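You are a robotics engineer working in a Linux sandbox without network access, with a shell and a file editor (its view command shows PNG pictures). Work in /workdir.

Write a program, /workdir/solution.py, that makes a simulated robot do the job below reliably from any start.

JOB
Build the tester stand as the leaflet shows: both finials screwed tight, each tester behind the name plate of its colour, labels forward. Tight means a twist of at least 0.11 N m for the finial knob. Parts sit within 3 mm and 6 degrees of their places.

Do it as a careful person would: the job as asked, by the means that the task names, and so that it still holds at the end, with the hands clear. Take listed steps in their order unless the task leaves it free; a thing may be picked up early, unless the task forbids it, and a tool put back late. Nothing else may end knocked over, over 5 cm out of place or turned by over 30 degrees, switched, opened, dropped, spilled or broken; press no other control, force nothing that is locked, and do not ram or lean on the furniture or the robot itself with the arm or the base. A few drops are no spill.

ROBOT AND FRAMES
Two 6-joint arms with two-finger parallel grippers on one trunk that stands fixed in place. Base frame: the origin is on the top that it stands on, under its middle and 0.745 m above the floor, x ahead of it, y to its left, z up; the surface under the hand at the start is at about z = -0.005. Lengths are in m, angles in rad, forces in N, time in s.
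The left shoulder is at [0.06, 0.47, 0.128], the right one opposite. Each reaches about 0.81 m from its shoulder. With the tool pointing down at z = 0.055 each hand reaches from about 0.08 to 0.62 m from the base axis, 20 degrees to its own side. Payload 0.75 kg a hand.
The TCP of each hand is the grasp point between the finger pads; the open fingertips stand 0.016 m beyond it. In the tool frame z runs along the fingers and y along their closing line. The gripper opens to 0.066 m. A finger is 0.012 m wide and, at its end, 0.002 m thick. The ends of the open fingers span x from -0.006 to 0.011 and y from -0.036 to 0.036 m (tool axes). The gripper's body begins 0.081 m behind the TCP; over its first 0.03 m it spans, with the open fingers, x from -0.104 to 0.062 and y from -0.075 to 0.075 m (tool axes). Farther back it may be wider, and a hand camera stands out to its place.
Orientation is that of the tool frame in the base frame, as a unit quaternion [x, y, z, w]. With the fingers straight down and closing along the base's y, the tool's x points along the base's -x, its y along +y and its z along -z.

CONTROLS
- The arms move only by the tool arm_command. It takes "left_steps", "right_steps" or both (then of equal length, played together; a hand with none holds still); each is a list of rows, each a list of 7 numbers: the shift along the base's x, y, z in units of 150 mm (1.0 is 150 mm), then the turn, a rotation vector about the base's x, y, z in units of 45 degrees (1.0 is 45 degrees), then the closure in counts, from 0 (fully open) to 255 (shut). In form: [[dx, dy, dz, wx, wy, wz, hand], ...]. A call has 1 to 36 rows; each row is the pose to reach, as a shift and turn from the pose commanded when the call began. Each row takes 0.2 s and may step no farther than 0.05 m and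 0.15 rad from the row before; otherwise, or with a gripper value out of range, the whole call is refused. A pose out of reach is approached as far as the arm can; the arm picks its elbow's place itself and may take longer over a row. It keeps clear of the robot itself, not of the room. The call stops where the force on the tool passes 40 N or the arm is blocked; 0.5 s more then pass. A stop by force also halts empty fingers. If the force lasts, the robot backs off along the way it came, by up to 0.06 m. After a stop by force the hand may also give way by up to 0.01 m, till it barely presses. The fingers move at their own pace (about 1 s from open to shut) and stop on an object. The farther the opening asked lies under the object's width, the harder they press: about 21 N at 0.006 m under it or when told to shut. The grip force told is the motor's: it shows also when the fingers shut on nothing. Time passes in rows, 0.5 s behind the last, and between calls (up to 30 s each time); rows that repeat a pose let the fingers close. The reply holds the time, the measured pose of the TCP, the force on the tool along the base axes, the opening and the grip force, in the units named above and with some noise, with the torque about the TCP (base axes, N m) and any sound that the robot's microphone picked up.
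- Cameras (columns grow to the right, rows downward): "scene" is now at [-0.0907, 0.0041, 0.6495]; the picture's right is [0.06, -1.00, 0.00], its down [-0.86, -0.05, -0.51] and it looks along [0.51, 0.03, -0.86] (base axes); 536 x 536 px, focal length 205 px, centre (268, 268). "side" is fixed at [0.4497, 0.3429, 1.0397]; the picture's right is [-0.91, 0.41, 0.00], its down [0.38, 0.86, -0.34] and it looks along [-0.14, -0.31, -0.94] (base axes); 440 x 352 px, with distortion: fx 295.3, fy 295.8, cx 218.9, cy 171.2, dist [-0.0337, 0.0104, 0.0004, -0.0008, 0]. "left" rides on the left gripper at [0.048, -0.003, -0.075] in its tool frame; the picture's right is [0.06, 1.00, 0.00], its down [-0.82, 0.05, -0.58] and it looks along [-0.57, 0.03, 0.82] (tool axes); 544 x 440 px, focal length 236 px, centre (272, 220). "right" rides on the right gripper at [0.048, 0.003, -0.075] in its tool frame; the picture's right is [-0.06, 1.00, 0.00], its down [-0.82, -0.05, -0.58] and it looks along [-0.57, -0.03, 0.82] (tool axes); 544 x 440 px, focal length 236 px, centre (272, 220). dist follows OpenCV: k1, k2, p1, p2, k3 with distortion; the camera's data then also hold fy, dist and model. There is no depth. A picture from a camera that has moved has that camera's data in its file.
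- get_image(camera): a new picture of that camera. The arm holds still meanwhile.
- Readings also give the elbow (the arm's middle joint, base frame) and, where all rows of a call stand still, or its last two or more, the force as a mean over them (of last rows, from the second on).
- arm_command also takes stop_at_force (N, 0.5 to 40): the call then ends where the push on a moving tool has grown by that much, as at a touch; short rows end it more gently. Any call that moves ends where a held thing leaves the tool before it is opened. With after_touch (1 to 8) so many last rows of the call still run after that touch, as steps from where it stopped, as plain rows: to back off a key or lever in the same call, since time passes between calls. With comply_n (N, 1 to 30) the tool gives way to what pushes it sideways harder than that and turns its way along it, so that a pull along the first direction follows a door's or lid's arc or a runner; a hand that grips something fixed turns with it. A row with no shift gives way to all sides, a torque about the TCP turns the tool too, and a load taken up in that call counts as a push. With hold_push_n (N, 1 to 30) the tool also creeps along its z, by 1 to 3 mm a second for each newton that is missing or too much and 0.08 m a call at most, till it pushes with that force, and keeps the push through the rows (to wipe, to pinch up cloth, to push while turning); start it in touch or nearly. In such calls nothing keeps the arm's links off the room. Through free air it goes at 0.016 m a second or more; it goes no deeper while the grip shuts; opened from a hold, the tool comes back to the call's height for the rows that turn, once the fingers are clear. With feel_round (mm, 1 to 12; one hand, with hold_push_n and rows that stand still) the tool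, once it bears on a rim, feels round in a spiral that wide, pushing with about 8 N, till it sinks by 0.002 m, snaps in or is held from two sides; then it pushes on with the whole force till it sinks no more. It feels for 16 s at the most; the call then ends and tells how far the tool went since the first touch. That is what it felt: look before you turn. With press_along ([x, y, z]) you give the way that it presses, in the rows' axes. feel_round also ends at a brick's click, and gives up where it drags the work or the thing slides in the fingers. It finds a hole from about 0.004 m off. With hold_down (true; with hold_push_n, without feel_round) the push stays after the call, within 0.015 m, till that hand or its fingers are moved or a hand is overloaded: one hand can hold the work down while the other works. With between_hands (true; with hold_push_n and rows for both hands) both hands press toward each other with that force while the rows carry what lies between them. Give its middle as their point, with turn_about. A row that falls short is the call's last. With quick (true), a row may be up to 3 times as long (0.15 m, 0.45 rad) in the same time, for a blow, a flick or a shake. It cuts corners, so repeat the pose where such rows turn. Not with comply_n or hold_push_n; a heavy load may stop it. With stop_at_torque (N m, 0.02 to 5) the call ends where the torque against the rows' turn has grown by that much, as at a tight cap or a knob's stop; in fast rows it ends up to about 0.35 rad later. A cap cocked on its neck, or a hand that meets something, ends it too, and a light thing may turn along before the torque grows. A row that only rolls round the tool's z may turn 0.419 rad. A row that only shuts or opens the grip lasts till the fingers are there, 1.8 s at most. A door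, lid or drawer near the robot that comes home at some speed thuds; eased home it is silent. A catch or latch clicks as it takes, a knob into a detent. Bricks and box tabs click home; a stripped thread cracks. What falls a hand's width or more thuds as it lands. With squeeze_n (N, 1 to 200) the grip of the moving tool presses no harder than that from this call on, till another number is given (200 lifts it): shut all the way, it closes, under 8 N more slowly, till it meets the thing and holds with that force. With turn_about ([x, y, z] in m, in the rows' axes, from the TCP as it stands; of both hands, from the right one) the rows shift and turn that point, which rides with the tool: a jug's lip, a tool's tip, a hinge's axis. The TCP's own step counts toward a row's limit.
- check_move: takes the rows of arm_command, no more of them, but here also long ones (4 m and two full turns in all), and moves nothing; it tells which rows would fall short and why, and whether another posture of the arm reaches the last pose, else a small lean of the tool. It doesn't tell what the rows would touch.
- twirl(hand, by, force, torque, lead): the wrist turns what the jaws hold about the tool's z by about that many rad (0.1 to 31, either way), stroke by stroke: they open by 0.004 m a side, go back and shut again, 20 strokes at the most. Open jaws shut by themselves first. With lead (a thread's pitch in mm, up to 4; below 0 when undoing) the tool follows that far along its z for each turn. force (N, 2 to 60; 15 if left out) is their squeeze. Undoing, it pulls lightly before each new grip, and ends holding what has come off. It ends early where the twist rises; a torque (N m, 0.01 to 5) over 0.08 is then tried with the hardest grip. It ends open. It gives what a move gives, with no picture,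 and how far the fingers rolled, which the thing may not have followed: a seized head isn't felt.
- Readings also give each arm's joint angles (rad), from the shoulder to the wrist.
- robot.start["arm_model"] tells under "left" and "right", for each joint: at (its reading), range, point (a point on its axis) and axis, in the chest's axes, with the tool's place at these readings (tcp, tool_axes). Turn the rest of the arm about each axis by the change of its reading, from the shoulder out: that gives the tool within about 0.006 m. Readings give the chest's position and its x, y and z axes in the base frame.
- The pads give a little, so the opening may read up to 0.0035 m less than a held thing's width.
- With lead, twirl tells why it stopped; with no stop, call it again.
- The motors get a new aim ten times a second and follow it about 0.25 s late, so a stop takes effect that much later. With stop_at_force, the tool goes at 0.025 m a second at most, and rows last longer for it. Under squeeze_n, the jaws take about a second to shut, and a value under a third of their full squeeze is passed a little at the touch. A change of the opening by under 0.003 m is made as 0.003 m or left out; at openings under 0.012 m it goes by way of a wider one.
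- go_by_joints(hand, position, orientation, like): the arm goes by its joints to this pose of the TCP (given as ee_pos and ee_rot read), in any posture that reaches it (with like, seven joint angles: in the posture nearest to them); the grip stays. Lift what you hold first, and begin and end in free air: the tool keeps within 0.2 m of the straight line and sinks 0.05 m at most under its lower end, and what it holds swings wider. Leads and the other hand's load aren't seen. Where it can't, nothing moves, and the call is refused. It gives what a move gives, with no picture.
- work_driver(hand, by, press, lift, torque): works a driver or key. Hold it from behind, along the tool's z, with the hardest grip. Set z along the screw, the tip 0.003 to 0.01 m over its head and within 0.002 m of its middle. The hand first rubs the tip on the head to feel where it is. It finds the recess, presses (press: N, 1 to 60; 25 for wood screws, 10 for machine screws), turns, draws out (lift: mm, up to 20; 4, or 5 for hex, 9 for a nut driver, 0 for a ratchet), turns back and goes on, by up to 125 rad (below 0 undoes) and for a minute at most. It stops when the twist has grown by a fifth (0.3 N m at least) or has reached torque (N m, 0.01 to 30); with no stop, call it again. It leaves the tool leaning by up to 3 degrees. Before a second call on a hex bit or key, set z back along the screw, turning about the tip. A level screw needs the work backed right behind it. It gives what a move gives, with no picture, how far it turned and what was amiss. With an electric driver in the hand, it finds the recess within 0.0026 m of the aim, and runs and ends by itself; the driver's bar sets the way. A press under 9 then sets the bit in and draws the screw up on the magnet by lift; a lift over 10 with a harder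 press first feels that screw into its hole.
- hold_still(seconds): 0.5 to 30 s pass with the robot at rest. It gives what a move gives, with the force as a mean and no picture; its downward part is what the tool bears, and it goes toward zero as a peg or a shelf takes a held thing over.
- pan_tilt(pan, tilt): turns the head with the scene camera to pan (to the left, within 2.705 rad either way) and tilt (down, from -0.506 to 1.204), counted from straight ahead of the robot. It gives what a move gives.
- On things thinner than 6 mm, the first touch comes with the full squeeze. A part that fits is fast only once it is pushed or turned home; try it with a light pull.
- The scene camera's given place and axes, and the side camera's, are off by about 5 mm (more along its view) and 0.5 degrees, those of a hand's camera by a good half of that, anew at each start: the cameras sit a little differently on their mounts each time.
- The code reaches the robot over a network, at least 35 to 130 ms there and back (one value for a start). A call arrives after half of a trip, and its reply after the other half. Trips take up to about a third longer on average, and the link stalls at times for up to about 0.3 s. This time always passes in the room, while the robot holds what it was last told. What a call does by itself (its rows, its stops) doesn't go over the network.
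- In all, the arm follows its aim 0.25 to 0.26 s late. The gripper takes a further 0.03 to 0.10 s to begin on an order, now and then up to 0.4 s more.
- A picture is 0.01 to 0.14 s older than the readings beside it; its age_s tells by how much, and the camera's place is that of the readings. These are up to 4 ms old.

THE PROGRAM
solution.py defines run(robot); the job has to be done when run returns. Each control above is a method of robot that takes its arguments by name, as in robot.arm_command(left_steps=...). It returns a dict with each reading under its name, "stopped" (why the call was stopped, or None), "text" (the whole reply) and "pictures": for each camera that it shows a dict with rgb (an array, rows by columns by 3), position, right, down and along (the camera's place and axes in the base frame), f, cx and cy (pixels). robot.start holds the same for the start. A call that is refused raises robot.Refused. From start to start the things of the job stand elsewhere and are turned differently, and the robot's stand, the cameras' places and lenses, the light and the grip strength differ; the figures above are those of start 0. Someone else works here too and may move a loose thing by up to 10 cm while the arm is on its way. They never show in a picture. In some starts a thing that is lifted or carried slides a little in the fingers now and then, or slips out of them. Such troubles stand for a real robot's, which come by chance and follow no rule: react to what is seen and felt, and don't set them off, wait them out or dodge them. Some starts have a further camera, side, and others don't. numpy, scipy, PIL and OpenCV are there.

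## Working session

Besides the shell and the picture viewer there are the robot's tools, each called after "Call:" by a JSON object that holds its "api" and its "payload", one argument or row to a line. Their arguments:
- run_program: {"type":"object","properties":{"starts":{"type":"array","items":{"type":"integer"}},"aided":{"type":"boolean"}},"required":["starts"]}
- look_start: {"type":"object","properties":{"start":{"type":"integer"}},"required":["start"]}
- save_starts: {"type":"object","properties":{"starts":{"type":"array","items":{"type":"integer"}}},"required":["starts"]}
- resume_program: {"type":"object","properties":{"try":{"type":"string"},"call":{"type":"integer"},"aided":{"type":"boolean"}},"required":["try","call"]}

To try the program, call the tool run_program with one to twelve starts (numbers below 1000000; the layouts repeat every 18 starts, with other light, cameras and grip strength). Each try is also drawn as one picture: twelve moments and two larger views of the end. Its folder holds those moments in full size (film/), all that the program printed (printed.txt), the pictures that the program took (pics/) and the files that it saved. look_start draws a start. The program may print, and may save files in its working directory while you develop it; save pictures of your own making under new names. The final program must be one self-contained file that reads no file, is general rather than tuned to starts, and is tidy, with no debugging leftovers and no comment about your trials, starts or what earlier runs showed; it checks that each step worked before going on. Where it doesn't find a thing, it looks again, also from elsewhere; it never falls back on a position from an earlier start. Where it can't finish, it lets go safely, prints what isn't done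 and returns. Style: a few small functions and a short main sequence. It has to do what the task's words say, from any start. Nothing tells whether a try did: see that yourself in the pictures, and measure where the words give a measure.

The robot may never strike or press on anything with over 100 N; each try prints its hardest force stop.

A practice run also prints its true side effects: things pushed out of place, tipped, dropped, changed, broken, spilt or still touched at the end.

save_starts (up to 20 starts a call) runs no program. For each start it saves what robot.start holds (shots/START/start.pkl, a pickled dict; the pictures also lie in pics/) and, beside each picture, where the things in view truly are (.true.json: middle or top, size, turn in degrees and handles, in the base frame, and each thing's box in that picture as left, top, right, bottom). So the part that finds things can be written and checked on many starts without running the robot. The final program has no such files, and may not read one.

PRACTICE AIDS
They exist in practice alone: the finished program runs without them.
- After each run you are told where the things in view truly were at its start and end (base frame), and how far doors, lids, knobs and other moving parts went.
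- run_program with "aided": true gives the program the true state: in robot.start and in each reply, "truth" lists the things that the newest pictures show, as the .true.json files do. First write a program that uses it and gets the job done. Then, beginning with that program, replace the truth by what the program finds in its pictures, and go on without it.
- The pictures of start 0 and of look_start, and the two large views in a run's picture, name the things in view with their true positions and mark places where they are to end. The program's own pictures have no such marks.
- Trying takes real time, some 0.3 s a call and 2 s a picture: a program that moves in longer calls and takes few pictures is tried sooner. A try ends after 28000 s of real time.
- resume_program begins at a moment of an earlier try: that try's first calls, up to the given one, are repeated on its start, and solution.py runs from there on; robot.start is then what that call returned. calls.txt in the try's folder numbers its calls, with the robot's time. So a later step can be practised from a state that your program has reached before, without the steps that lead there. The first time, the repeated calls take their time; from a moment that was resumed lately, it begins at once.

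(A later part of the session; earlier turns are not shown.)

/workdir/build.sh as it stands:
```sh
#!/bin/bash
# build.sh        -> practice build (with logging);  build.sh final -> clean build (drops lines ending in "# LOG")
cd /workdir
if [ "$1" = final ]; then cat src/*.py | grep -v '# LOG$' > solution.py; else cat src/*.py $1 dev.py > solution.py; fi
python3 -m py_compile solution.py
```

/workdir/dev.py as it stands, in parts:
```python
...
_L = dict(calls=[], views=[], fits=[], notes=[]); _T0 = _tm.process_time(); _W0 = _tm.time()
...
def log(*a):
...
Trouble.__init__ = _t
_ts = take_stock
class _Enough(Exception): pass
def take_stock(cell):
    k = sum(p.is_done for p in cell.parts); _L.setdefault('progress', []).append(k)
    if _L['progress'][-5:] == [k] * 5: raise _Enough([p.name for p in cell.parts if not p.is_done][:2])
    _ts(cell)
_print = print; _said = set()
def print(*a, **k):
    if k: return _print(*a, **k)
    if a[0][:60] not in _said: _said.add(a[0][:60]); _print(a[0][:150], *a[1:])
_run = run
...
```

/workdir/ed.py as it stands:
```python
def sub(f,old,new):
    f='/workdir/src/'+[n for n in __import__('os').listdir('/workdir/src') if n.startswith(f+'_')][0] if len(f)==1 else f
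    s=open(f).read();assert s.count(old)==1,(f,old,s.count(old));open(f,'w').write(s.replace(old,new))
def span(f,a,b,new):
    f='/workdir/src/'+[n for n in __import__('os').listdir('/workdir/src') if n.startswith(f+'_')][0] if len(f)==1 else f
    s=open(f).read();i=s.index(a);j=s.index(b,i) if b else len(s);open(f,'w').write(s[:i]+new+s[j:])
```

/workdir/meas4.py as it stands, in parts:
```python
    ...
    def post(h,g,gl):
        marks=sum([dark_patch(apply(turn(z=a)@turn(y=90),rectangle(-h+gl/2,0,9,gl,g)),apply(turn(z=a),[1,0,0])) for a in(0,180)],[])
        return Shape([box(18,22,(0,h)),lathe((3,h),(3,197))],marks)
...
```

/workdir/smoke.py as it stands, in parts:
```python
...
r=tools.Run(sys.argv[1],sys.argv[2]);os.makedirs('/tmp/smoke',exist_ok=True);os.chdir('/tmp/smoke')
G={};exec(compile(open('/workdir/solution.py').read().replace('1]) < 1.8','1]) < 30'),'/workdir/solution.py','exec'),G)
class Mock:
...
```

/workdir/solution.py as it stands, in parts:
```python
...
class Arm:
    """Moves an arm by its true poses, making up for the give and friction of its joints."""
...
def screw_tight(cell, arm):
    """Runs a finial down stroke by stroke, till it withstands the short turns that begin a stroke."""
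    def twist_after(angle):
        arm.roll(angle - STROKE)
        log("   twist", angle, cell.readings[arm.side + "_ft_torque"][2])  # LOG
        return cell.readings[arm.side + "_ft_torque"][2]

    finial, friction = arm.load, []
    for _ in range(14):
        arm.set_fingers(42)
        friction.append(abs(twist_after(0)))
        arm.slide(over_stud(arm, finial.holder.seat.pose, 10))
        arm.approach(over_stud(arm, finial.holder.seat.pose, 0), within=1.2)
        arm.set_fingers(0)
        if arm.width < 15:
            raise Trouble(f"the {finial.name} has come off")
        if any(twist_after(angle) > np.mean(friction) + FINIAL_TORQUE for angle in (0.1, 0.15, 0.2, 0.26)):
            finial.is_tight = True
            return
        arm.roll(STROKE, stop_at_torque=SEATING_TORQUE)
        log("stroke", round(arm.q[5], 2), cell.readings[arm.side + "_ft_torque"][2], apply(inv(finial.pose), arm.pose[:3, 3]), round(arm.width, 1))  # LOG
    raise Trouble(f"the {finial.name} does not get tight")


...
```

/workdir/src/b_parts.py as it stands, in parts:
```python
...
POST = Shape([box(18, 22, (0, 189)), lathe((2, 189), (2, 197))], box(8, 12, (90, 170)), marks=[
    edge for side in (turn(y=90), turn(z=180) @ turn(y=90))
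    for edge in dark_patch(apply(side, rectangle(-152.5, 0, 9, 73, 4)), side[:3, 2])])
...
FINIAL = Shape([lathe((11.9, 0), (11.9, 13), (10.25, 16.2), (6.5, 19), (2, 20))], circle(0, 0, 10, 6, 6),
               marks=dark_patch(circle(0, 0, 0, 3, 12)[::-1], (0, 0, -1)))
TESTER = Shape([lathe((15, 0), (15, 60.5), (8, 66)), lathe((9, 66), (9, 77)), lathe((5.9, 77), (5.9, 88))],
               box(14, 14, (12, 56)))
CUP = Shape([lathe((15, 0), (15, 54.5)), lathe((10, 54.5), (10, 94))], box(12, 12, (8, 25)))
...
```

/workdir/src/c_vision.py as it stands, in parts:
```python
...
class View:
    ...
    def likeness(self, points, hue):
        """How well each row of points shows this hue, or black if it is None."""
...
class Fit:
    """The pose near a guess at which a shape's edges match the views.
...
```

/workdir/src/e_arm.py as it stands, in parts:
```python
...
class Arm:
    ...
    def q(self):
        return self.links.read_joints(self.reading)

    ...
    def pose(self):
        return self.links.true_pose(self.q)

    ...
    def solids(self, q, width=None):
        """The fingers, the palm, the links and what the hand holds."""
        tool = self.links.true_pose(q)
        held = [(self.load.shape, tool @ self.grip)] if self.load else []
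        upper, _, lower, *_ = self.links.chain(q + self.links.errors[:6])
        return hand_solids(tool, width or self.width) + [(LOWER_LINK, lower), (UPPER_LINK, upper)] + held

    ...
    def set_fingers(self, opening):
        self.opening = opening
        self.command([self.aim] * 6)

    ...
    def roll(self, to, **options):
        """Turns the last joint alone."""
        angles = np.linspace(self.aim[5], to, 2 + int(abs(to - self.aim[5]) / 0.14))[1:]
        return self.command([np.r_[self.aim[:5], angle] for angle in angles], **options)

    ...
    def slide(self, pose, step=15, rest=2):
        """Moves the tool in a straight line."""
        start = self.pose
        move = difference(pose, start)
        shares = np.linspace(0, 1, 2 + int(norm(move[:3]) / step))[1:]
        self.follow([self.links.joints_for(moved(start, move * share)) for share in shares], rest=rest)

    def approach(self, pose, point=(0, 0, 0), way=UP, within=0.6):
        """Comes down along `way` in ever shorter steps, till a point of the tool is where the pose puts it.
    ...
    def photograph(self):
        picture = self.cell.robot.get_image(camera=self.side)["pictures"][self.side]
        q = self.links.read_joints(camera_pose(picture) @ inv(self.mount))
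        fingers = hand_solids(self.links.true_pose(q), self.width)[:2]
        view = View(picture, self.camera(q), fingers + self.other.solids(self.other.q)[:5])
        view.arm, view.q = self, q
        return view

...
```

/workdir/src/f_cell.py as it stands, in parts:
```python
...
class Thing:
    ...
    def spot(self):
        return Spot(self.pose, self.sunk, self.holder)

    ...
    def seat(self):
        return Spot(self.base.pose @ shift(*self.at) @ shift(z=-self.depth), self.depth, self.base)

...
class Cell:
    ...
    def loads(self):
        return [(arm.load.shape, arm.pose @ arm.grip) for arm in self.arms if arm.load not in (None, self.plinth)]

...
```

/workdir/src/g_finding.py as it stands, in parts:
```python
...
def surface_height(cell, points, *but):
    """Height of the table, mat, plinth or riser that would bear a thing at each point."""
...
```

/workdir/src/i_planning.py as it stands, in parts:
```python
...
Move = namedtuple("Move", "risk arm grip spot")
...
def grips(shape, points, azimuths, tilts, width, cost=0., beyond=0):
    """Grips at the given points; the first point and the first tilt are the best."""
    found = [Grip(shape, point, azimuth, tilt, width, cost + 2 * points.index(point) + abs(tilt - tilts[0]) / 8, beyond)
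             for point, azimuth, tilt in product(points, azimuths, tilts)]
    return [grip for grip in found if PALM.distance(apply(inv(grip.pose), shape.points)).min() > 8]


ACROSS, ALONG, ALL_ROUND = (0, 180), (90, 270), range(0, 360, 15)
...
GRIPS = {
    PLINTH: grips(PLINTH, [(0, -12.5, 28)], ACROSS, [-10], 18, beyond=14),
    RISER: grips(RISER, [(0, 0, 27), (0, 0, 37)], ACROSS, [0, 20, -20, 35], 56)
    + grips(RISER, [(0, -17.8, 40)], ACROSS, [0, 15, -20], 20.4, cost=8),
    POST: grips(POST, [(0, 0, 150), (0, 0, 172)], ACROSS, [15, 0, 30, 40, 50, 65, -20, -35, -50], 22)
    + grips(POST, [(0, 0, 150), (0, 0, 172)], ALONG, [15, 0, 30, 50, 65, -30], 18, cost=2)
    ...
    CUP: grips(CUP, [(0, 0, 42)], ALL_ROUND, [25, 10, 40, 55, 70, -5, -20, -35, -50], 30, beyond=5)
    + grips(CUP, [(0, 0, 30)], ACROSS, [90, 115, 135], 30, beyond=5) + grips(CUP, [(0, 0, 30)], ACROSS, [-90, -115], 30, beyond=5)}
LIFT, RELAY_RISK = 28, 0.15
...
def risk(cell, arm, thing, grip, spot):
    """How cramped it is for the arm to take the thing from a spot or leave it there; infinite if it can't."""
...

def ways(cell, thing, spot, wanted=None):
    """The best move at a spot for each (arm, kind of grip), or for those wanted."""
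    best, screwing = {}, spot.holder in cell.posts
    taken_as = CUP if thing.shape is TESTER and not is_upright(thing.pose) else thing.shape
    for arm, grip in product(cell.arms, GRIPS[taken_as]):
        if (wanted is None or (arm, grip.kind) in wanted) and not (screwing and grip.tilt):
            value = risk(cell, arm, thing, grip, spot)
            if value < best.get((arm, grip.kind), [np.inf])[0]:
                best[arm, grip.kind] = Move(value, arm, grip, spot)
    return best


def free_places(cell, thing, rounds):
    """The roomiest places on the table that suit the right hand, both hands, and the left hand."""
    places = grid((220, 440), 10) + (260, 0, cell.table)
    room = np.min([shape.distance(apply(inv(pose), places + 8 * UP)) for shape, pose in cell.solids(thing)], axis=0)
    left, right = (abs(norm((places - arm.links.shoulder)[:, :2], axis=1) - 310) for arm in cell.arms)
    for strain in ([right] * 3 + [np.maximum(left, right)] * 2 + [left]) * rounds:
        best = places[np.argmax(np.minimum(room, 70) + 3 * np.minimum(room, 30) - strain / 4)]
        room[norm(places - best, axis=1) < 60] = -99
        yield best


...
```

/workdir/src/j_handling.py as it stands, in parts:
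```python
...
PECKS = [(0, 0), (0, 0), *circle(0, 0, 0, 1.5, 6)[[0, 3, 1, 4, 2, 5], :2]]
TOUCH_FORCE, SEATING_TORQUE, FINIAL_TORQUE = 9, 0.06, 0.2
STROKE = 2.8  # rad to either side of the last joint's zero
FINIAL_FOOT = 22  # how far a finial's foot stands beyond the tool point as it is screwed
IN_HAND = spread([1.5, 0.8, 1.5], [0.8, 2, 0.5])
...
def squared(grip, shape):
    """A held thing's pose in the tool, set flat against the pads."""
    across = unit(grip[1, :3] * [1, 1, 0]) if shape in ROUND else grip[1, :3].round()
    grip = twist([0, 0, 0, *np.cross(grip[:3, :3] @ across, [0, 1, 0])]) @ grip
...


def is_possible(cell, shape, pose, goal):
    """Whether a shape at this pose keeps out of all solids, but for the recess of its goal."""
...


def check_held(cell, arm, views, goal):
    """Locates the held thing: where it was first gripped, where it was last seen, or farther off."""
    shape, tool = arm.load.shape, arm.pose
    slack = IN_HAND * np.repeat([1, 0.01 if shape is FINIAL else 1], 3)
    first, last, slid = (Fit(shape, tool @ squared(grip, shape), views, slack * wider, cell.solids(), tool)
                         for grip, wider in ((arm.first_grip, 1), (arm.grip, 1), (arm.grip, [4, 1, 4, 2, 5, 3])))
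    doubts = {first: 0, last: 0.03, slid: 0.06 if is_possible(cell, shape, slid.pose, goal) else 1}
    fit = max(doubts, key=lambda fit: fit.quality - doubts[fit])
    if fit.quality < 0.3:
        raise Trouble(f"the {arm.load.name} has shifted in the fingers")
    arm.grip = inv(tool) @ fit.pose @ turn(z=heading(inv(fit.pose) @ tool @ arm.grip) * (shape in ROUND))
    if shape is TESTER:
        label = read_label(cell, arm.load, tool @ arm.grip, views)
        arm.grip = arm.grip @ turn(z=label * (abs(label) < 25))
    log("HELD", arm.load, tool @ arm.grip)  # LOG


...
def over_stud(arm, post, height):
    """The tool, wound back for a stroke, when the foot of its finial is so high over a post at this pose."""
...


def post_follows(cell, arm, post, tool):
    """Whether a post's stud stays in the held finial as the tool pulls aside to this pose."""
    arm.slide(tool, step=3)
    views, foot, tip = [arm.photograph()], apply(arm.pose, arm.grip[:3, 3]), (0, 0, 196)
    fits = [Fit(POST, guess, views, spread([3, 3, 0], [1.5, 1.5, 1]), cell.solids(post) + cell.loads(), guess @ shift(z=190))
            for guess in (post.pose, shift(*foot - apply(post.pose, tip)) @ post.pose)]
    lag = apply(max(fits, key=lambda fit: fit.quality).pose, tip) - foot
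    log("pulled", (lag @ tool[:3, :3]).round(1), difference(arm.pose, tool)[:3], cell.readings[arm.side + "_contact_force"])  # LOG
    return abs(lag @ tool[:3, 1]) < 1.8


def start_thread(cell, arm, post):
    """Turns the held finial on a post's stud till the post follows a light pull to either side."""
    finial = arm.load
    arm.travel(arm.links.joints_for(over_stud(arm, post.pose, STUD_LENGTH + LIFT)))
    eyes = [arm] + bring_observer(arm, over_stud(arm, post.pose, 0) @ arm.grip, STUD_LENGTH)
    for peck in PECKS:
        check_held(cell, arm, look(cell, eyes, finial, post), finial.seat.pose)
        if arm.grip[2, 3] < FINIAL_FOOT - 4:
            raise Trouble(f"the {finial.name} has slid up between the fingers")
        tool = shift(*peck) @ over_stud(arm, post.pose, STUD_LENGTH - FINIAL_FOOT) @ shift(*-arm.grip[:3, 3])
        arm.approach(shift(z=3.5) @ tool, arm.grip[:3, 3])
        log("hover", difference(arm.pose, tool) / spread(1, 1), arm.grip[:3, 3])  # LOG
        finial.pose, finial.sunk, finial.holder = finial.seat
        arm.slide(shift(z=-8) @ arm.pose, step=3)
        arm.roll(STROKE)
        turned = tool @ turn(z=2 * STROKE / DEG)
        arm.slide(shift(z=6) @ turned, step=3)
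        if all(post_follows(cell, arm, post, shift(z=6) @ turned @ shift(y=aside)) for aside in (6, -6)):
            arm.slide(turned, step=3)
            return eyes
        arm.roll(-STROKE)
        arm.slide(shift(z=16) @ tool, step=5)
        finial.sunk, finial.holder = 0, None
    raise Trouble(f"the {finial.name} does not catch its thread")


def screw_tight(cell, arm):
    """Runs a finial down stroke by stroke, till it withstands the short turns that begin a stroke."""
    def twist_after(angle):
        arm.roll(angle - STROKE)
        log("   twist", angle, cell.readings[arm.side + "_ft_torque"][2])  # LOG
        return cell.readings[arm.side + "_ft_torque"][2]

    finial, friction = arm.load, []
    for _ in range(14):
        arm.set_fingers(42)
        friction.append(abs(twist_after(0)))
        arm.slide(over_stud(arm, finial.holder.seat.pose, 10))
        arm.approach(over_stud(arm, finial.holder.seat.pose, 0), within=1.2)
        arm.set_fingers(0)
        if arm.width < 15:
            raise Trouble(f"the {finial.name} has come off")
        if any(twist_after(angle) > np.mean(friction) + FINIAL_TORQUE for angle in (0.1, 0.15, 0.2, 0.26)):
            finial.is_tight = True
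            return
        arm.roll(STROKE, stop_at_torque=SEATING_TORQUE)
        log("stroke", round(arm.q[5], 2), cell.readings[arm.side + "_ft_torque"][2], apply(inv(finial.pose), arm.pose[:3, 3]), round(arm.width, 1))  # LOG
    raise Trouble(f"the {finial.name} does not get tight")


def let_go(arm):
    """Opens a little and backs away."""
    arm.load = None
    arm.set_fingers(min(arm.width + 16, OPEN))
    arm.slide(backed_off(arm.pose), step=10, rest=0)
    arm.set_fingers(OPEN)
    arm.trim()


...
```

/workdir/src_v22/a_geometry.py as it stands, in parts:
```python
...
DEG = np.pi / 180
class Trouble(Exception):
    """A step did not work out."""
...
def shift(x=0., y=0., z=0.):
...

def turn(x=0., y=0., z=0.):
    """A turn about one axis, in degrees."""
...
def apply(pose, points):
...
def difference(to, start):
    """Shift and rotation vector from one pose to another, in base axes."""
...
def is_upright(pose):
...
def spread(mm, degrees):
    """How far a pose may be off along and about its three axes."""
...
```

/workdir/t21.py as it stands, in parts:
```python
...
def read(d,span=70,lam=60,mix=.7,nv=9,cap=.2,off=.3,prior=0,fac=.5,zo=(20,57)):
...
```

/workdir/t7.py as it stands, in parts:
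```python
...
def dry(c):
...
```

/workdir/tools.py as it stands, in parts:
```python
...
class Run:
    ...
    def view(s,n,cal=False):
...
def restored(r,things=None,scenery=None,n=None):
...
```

View /workdir/v/a.png

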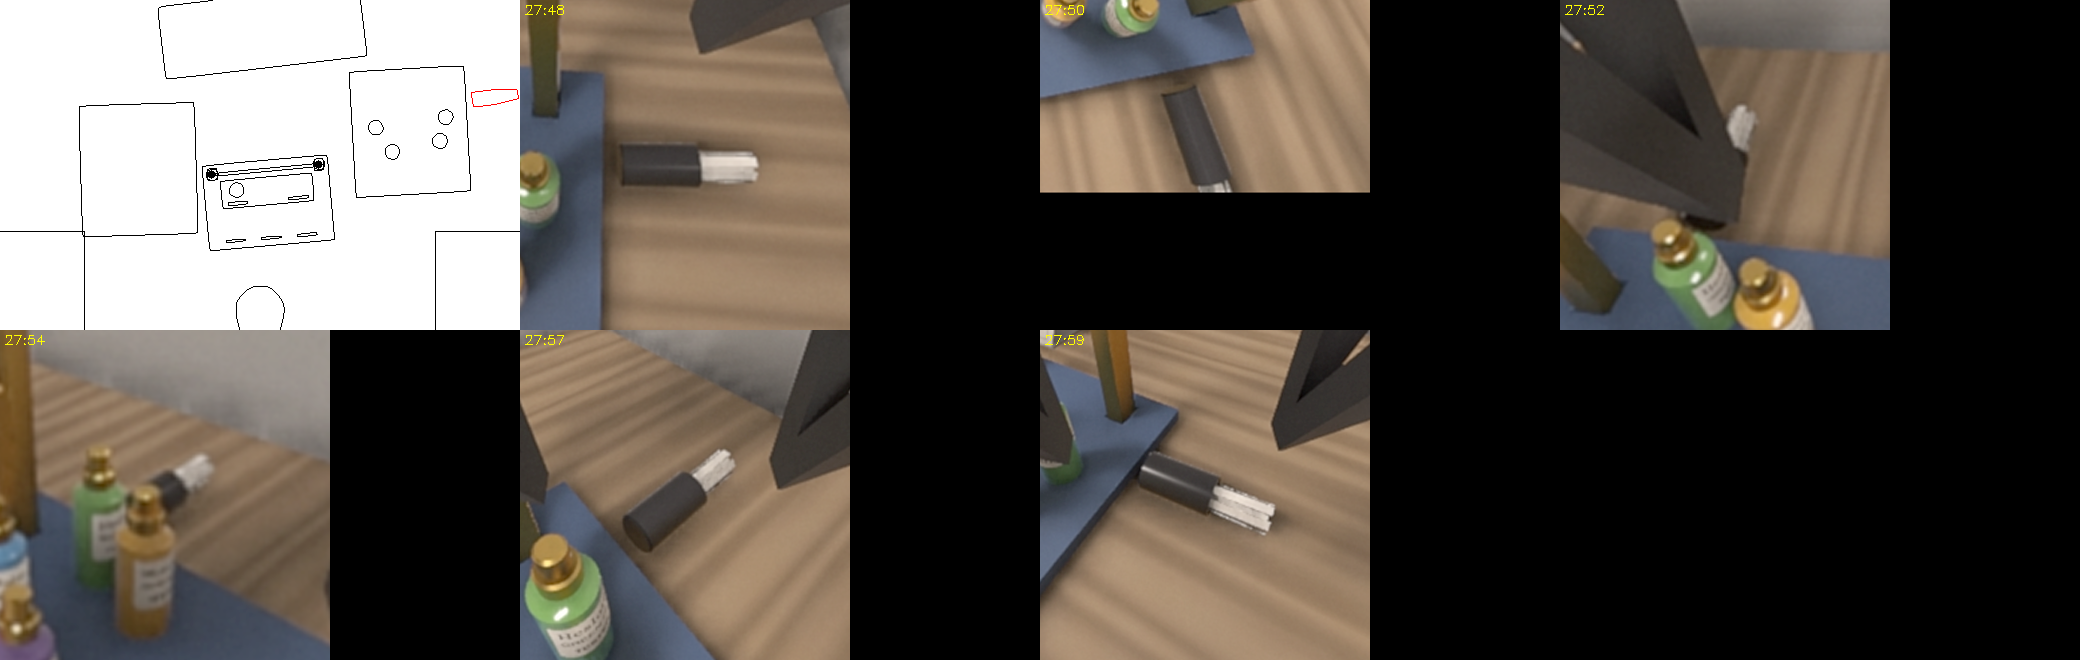

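```bash
cd /workdir; grep -E "blotter cup colour" runs/023_start27/log.txt | awk '$9>0.4' | cut -c1-120; python3 - <<'EOF'
from tools import *
for run,ks in ((22,(19,20,22,23,24,26,28,30)),(23,(18,21,25,27,29,31,32,34,35))):
  for k in ks:
    r=Run(run,k);c=restored(r,*r.survey);o=[]
    for t in c.parts:
        if t.pose is None or t.sunk: continue
        P=apply(t.pose,t.shape.points);o.append('%s%.1f'%(t.name[0] if t.shape is not CUP else 'CUP',P[:,2].min()-surface_height(c,P.mean(0)[None],t)[0]))
    print(k,'table %.1f final plinth z %.1f'%(c.table,r.things[0][2][2,3]),*o)
EOF
```

```text
[55]     blotter cup colour 0.98 q 0.62 score 0.62 4 [ 436.38 -441.84    7.72] 0.02
[55]     blotter cup colour 0.97 q 0.44 score 0.44 3 [ 444.37 -495.39    8.8 ] -0.0
[55]     blotter cup colour 0.98 q 0.61 score 0.61 4 [ 437.23 -441.93    7.36] 0.02
[60]     blotter cup colour 0.87 q 0.58 score 0.58 2 [ 438.75 -442.3     6.69] 0.0
[814]     blotter cup colour 0.97 q 0.62 score 0.62 3 [ 438.05 -442.86    5.47] 0.02
[963]     blotter cup colour 0.98 q 0.63 score 0.63 5 [ 438.67 -444.44    3.06] 0.03
[997]     blotter cup colour 0.95 q 0.61 score 0.61 4 [ 437.41 -444.38    3.2 ] 0.03
[1032]     blotter cup colour 0.97 q 0.63 score 0.63 3 [ 439.03 -444.55    1.9 ] 0.05
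[1066]     blotter cup colour 0.96 q 0.63 score 0.63 3 [ 437.64 -443.35    3.75] 0.03
19 table -9.5 final plinth z -8.6 r-0.2 f-0.2 f-0.1 b-0.1 CUP0.7 p0.0 a0.3 p0.2 g-0.3
20 table -3.8 final plinth z -4.2 r-0.4 f0.3 f-0.9 b0.2 CUP1.7 p0.2 a0.2 p0.3 g0.6
22 table -0.7 final plinth z -1.4 r0.9 f0.7 f-4.9 b-0.1 CUP1.1 p0.2 a0.5 p0.8 g0.8
23 table -6.3 final plinth z -6.3 r-0.4 f0.1 f-0.0 b-1.1 CUP-3.2 p-0.7 a-0.1 p-0.6 g-0.5
24 table -8.6 final plinth z -8.6 r0.4 f-1.0 f-0.1 b-0.1 CUP-3.3 p-0.6 a-0.7 p-0.1 g-0.2
26 table -10.9 final plinth z -10.4 r-0.6 f0.2 f-2.5 b-0.6 CUP-2.9 p-1.5 a-0.0 p-0.3 g-1.0
28 table -0.7 final plinth z -1.4 r0.6 f-0.6 f-0.1 b-0.1 CUP1.0 p-0.6 a0.6 p-0.1 g-0.1
30 table -3.3 final plinth z -3.4 r1.0 f-1.3 f-2.9 b-0.1 CUP-1.0 p-0.3 a0.8 p0.6 g-0.2
18 table -8.7 final plinth z -8.4 r-0.2 f-1.5 f0.1 b-0.0 CUP-2.1 p-0.3 a0.1 p-0.0 g0.6
21 table -3.5 final plinth z -3.0 r-0.2 f0.8 f2.4 b0.5 CUP3.4 p1.3 a2.0 p0.9 g2.2
25 table -9.7 final plinth z -9.4 r-0.3 f-0.3 f0.4 b-0.1 CUP-1.7 p0.1 a0.2 p0.2 g0.2
27 table -4.8 final plinth z -5.0 r0.9 f-2.0 f0.2 b-1.9 CUP-3.5 p-2.1 a-0.9 p-1.8 g-1.7
29 table -7.9 final plinth z -7.5 r0.8 f-0.1 f0.9 b-0.3 CUP-0.7 p-0.2 a-0.1 p0.6 g0.3
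31 table -5.6 final plinth z -5.6 r0.1 f0.5 f0.3 b0.3 CUP-1.5 p0.3 a0.5 p0.3 g0.5
32 table -4.5 final plinth z -4.5 r0.5 f0.1 f1.5 b0.3 CUP-0.8 p-0.0 a0.7 p1.0 g0.5
34 table -9.7 final plinth z -9.5 r-0.0 f0.5 f0.3 b0.2 CUP-1.7 p-0.1 a-0.3 p0.4 g-0.2
35 table -8.2 final plinth z -7.7 r-0.1 f0.6 f0.8 b0.1 CUP0.8 p0.1 a0.7 p0.2 g0.7
```

```bash
cd /workdir && cat > /tmp/e2.py <<'EOF'
from ed import *
span('j','def check_held(','    if fit.quality < 0.3:','''def colour_share(thing, pose, views):
    """How much of a thing at this pose shows its colour just within its edges."""
    points = apply(pose, [0.85 * thing.shape.points + 0.15 * thing.shape.middle])
    return np.mean([view.likeness(points, thing.hue) for view in views])


def check_held(cell, arm, views, goal):
    """Locates the held thing: where it was first gripped, where it was last seen, or farther off."""
    shape, tool = arm.load.shape, arm.pose
    slack = IN_HAND * np.repeat([1, 0.01 if shape is FINIAL else 1], 3)
    first, last, slid = (Fit(shape, tool @ squared(grip, shape), views, slack * wider, cell.solids(), tool)
                         for grip, wider in ((arm.first_grip, 1), (arm.grip, 1), (arm.grip, [4, 1, 4, 2, 5, 3])))
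    doubts = {first: 0, last: 0.03, slid: 0.06 if is_possible(cell, shape, slid.pose, goal) else 1}
    fit = max(doubts, key=lambda fit: fit.quality + 1.3 * colour_share(arm.load, fit.pose, views) - doubts[fit])
''')
span('j','def post_follows(','def start_thread(','''def post_lag(cell, arm, post, tool):
    """How far a post's stud lies from the held finial, along the closing line, after a pull to this pose."""
    arm.slide(tool, step=3)
    views, foot, tip = [arm.photograph()], apply(arm.pose, arm.grip[:3, 3]), (0, 0, 196)
    fits = [Fit(POST, guess, views, spread([3, 3, 0], [1.5, 1.5, 1]), cell.solids(post) + cell.loads(), guess @ shift(z=190))
            for guess in (post.pose, shift(*foot - apply(post.pose, tip)) @ post.pose)]
    lag = apply(max(fits, key=lambda fit: fit.quality).pose, tip) - foot
    log("pulled", (lag @ tool[:3, :3]).round(1), difference(arm.pose, tool)[:3], cell.readings[arm.side + "_contact_force"])  # LOG
    return lag @ tool[:3, 1]


''')
sub('j','arm.grip[2, 3] < FINIAL_FOOT - 4','arm.grip[2, 3] < FINIAL_FOOT - 7')
span('j','        turned = tool @ turn(z=2','        finial.sunk, finial.holder = 0, None','''        lifted = shift(z=5) @ tool @ turn(z=2 * STROKE / DEG)
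        arm.slide(lifted, step=3)
        one_way, other_way = (post_lag(cell, arm, post, lifted @ shift(y=aside)) for aside in (6, -6))
        arm.slide(lifted, step=3)
        if other_way - one_way < 4.5:
            arm.slide(shift(z=-5) @ lifted, step=3)
            return eyes
        arm.roll(-STROKE)
        arm.slide(shift(z=9) @ tool, step=3)
''')
span('j','def screw_tight(','def let_go(','''def screw_tight(cell, arm):
    """Runs a finial down stroke by stroke, till it withstands the short turns that begin a stroke."""
    def twist_after(angle):
        arm.roll(angle - STROKE)
        log("   twist", angle, cell.readings[arm.side + "_ft_torque"][2])  # LOG
        return cell.readings[arm.side + "_ft_torque"][2]

    finial, friction = arm.load, []
    for _ in range(16):
        arm.set_fingers(42)
        friction.append(abs(twist_after(0)))
        arm.slide(over_stud(arm, finial.holder.seat.pose, 10))
        arm.approach(over_stud(arm, finial.holder.seat.pose, 0), within=1.2)
        arm.set_fingers(0)
        if arm.width < 21:
            raise Trouble(f"the fingers missed the {finial.name}")
        resistance = 0
        for angle in (0.1, 0.15, 0.2, 0.26):
            resistance = max(resistance, twist_after(angle) - max(np.mean(friction), LEAST_FRICTION))
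            if resistance > FINIAL_TORQUE:
                finial.is_tight = True
                return
        if resistance < 0.6 * FINIAL_TORQUE:
            arm.roll(STROKE, stop_at_torque=SEATING_TORQUE)
        log("stroke", round(arm.q[5], 2), cell.readings[arm.side + "_ft_torque"][2], apply(inv(finial.pose), arm.pose[:3, 3]), round(arm.width, 1))  # LOG
    raise Trouble(f"the {finial.name} does not get tight")


''')
sub('j','TOUCH_FORCE, SEATING_TORQUE, FINIAL_TORQUE = 9, 0.06, 0.2','''TOUCH_FORCE = 9  # N
LEAST_FRICTION, SEATING_TORQUE, FINIAL_TORQUE = 0.06, 0.06, 0.17  # N m; the last two count beyond the wrist's friction''')
sub('i','''    + grips(CUP, [(0, 0, 30)], ACROSS, [90, 115, 135], 30, beyond=5) + grips(CUP, [(0, 0, 30)], ACROSS, [-90, -115], 30, beyond=5)}''','''    + grips(CUP, [(0, 0, 32)], ACROSS, [90, 80, 100, 115, 135], 30, beyond=5)
    + grips(CUP, [(0, 0, 32)], ACROSS, [-90, -80, -65, -100, -115], 30, beyond=5)}''')
span('i','def ways(cell','def free_places(','''def ways(cell, thing, spot, wanted=None):
    """The best move at a spot for each (arm, kind of grip), or for those wanted."""
    best, screwing = {}, spot.holder in cell.posts
    taken_as = CUP if thing.shape is TESTER and not is_upright(thing.pose) else thing.shape
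    points = apply(spot.pose, thing.shape.points)
    seen_too_low = surface_height(cell, points.mean(0)[None], thing)[0] - points[:, 2].min()
    judged = spot if spot.depth else spot._replace(pose=shift(z=np.clip(seen_too_low, 0, 8)) @ spot.pose)
    for arm, grip in product(cell.arms, GRIPS[taken_as]):
        if (wanted is None or (arm, grip.kind) in wanted) and not (screwing and grip.tilt):
            value = risk(cell, arm, thing, grip, judged)
            if value < best.get((arm, grip.kind), [np.inf])[0]:
                best[arm, grip.kind] = Move(value, arm, grip, spot)
    return best


''')
sub('/workdir/smoke.py',".replace('1]) < 1.8','1]) < 30')",".replace('one_way < 4.5','one_way < 30')")
EOF
PYTHONPATH=/workdir python3 /tmp/e2.py; cat > t41.py <<'EOF'
# t41.py run start: planner dry run from the final state
from t7 import *
import t7
r=Run(*sys.argv[1:3]);c=restored(r)
for t,(p,s,h,ti) in zip(c.things,r.states[-1][2]): t.sunk,t.holder,t.is_tight=s,(None if h is None else c.things[h]),ti
t7.plinth_slide=lambda c:None;t7.waiting_spot=lambda c,t:None
t0=time.time();print(dry(c),time.time()-t0)
EOF
python3 t41.py 23 27
```

```text
['blotter cup r80w30k0.4>6,-186 r55w30k0.1'] 26.27187943458557
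```

```bash
cd /workdir && cat > x_drop.py <<'EOF'

# ================= experiment: let things fall on purpose, to practise the recovery
import sys as _s
_DR = {}
_cmd = Arm.command
def _command(self, aims, **o):
    c = self.cell
    if 'list' not in _DR:
        g = np.random.default_rng(int(abs(sum(c.robot.start['pictures']['scene']['position'])) * 1e6)); _DR['g'] = g
        p, t = g.permutation(5), g.permutation(5)
        _DR['list'] = {c.plates[p[0]]: 'transfer', c.plates[p[1]]: 'travel', c.testers[t[0]]: 'travel', c.testers[t[1]]: 'travel', c.posts[g.integers(2)]: ('transfer', 'travel')[g.integers(2)]}
    mode = _DR['list'].get(self.load); up = [_s._getframe(i).f_code.co_name for i in (1, 2, 3)]
    if mode and (up[1:] == ['slide', 'transfer'] if mode == 'transfer' else up[1] == 'travel'):
        del _DR['list'][self.load]
        _cmd(self, aims[:_DR['g'].integers(4, 8) if mode == 'transfer' else _DR['g'].integers(1, max(2, len(aims) // 2))])
        log('DROPPING', self.load.name, mode, (self.pose @ self.grip)[:3, 3])
        with suppress(Trouble): self.set_fingers(self.width + 7)
        self.opening = 0
        raise Trouble('dropped ' + self.load.name)
    return _cmd(self, aims, **o)
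Arm.command = _command
EOF
python3 - <<'EOF'
from ed import *
span('/workdir/dev.py','_ts = take_stock','_print = print','''_ts = take_stock
class _Enough(Exception): pass
def take_stock(cell):
    todo = [p for p in cell.parts if not p.is_done][:1]; _L.setdefault('progress', []).append([p.name for p in todo])
    if todo and _L['progress'][-4:] == [[todo[0].name]] * 4:
        print('DEV SKIPS ' + todo[0].name); log('TROUBLE skip', todo[0].name)
        if len(cell.parts) < 12 or todo[0] is cell.riser: raise _Enough()
        cell.parts = [p for p in cell.parts if todo[0] not in (p, p.base) and not (p is cell.header and todo[0] in cell.posts)]
    _ts(cell)
''')
EOF
./build.sh && OMP_NUM_THREADS=1 python3 smoke.py 18 1 | uniq -c | tail; ./build.sh x_drop.py; sed -i 's/for _ in range(14):\n        try/XX/' solution.py; python3 - <<'EOF'
s=open('/workdir/solution.py').read();assert s.count('range(14):')==1;open('/workdir/solution.py','w').write(s.replace('range(14):','range(24):'))
EOF
OMP_NUM_THREADS=1 timeout 200 python3 smoke.py 18 1 | uniq -c | tail; grep -E "DROPP|TROUBLE|Error" /tmp/smoke/log.txt | head -5 | cut -c1-200
```

```text
      1 The stand is built.
      1 [896] END cpu 104 wall 104 sim 1568 pics 201
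      1 
      1 Trouble: dropped right post.
      1 Trouble: dropped blue plate.
      1 Trouble: dropped pink plate.
      1 Trouble: dropped blue tester.
      1 Trouble: dropped pink tester.
      1 The stand is built.
      1 [1179] END cpu 164 wall 164 sim 2117 pics 292
      1 
[188] DROPPING right post transfer [ 418.94 -466.01   14.05]
[189] TROUBLE dropped right post ['carry_out', 'transfer', 'slide', 'follow', '_command']
[549] DROPPING blue plate transfer [232.97 223.43  18.88]
[550] TROUBLE dropped blue plate ['carry_out', 'transfer', 'slide', 'follow', '_command']
[705] DROPPING pink plate travel [183.37 157.85  56.64]
```

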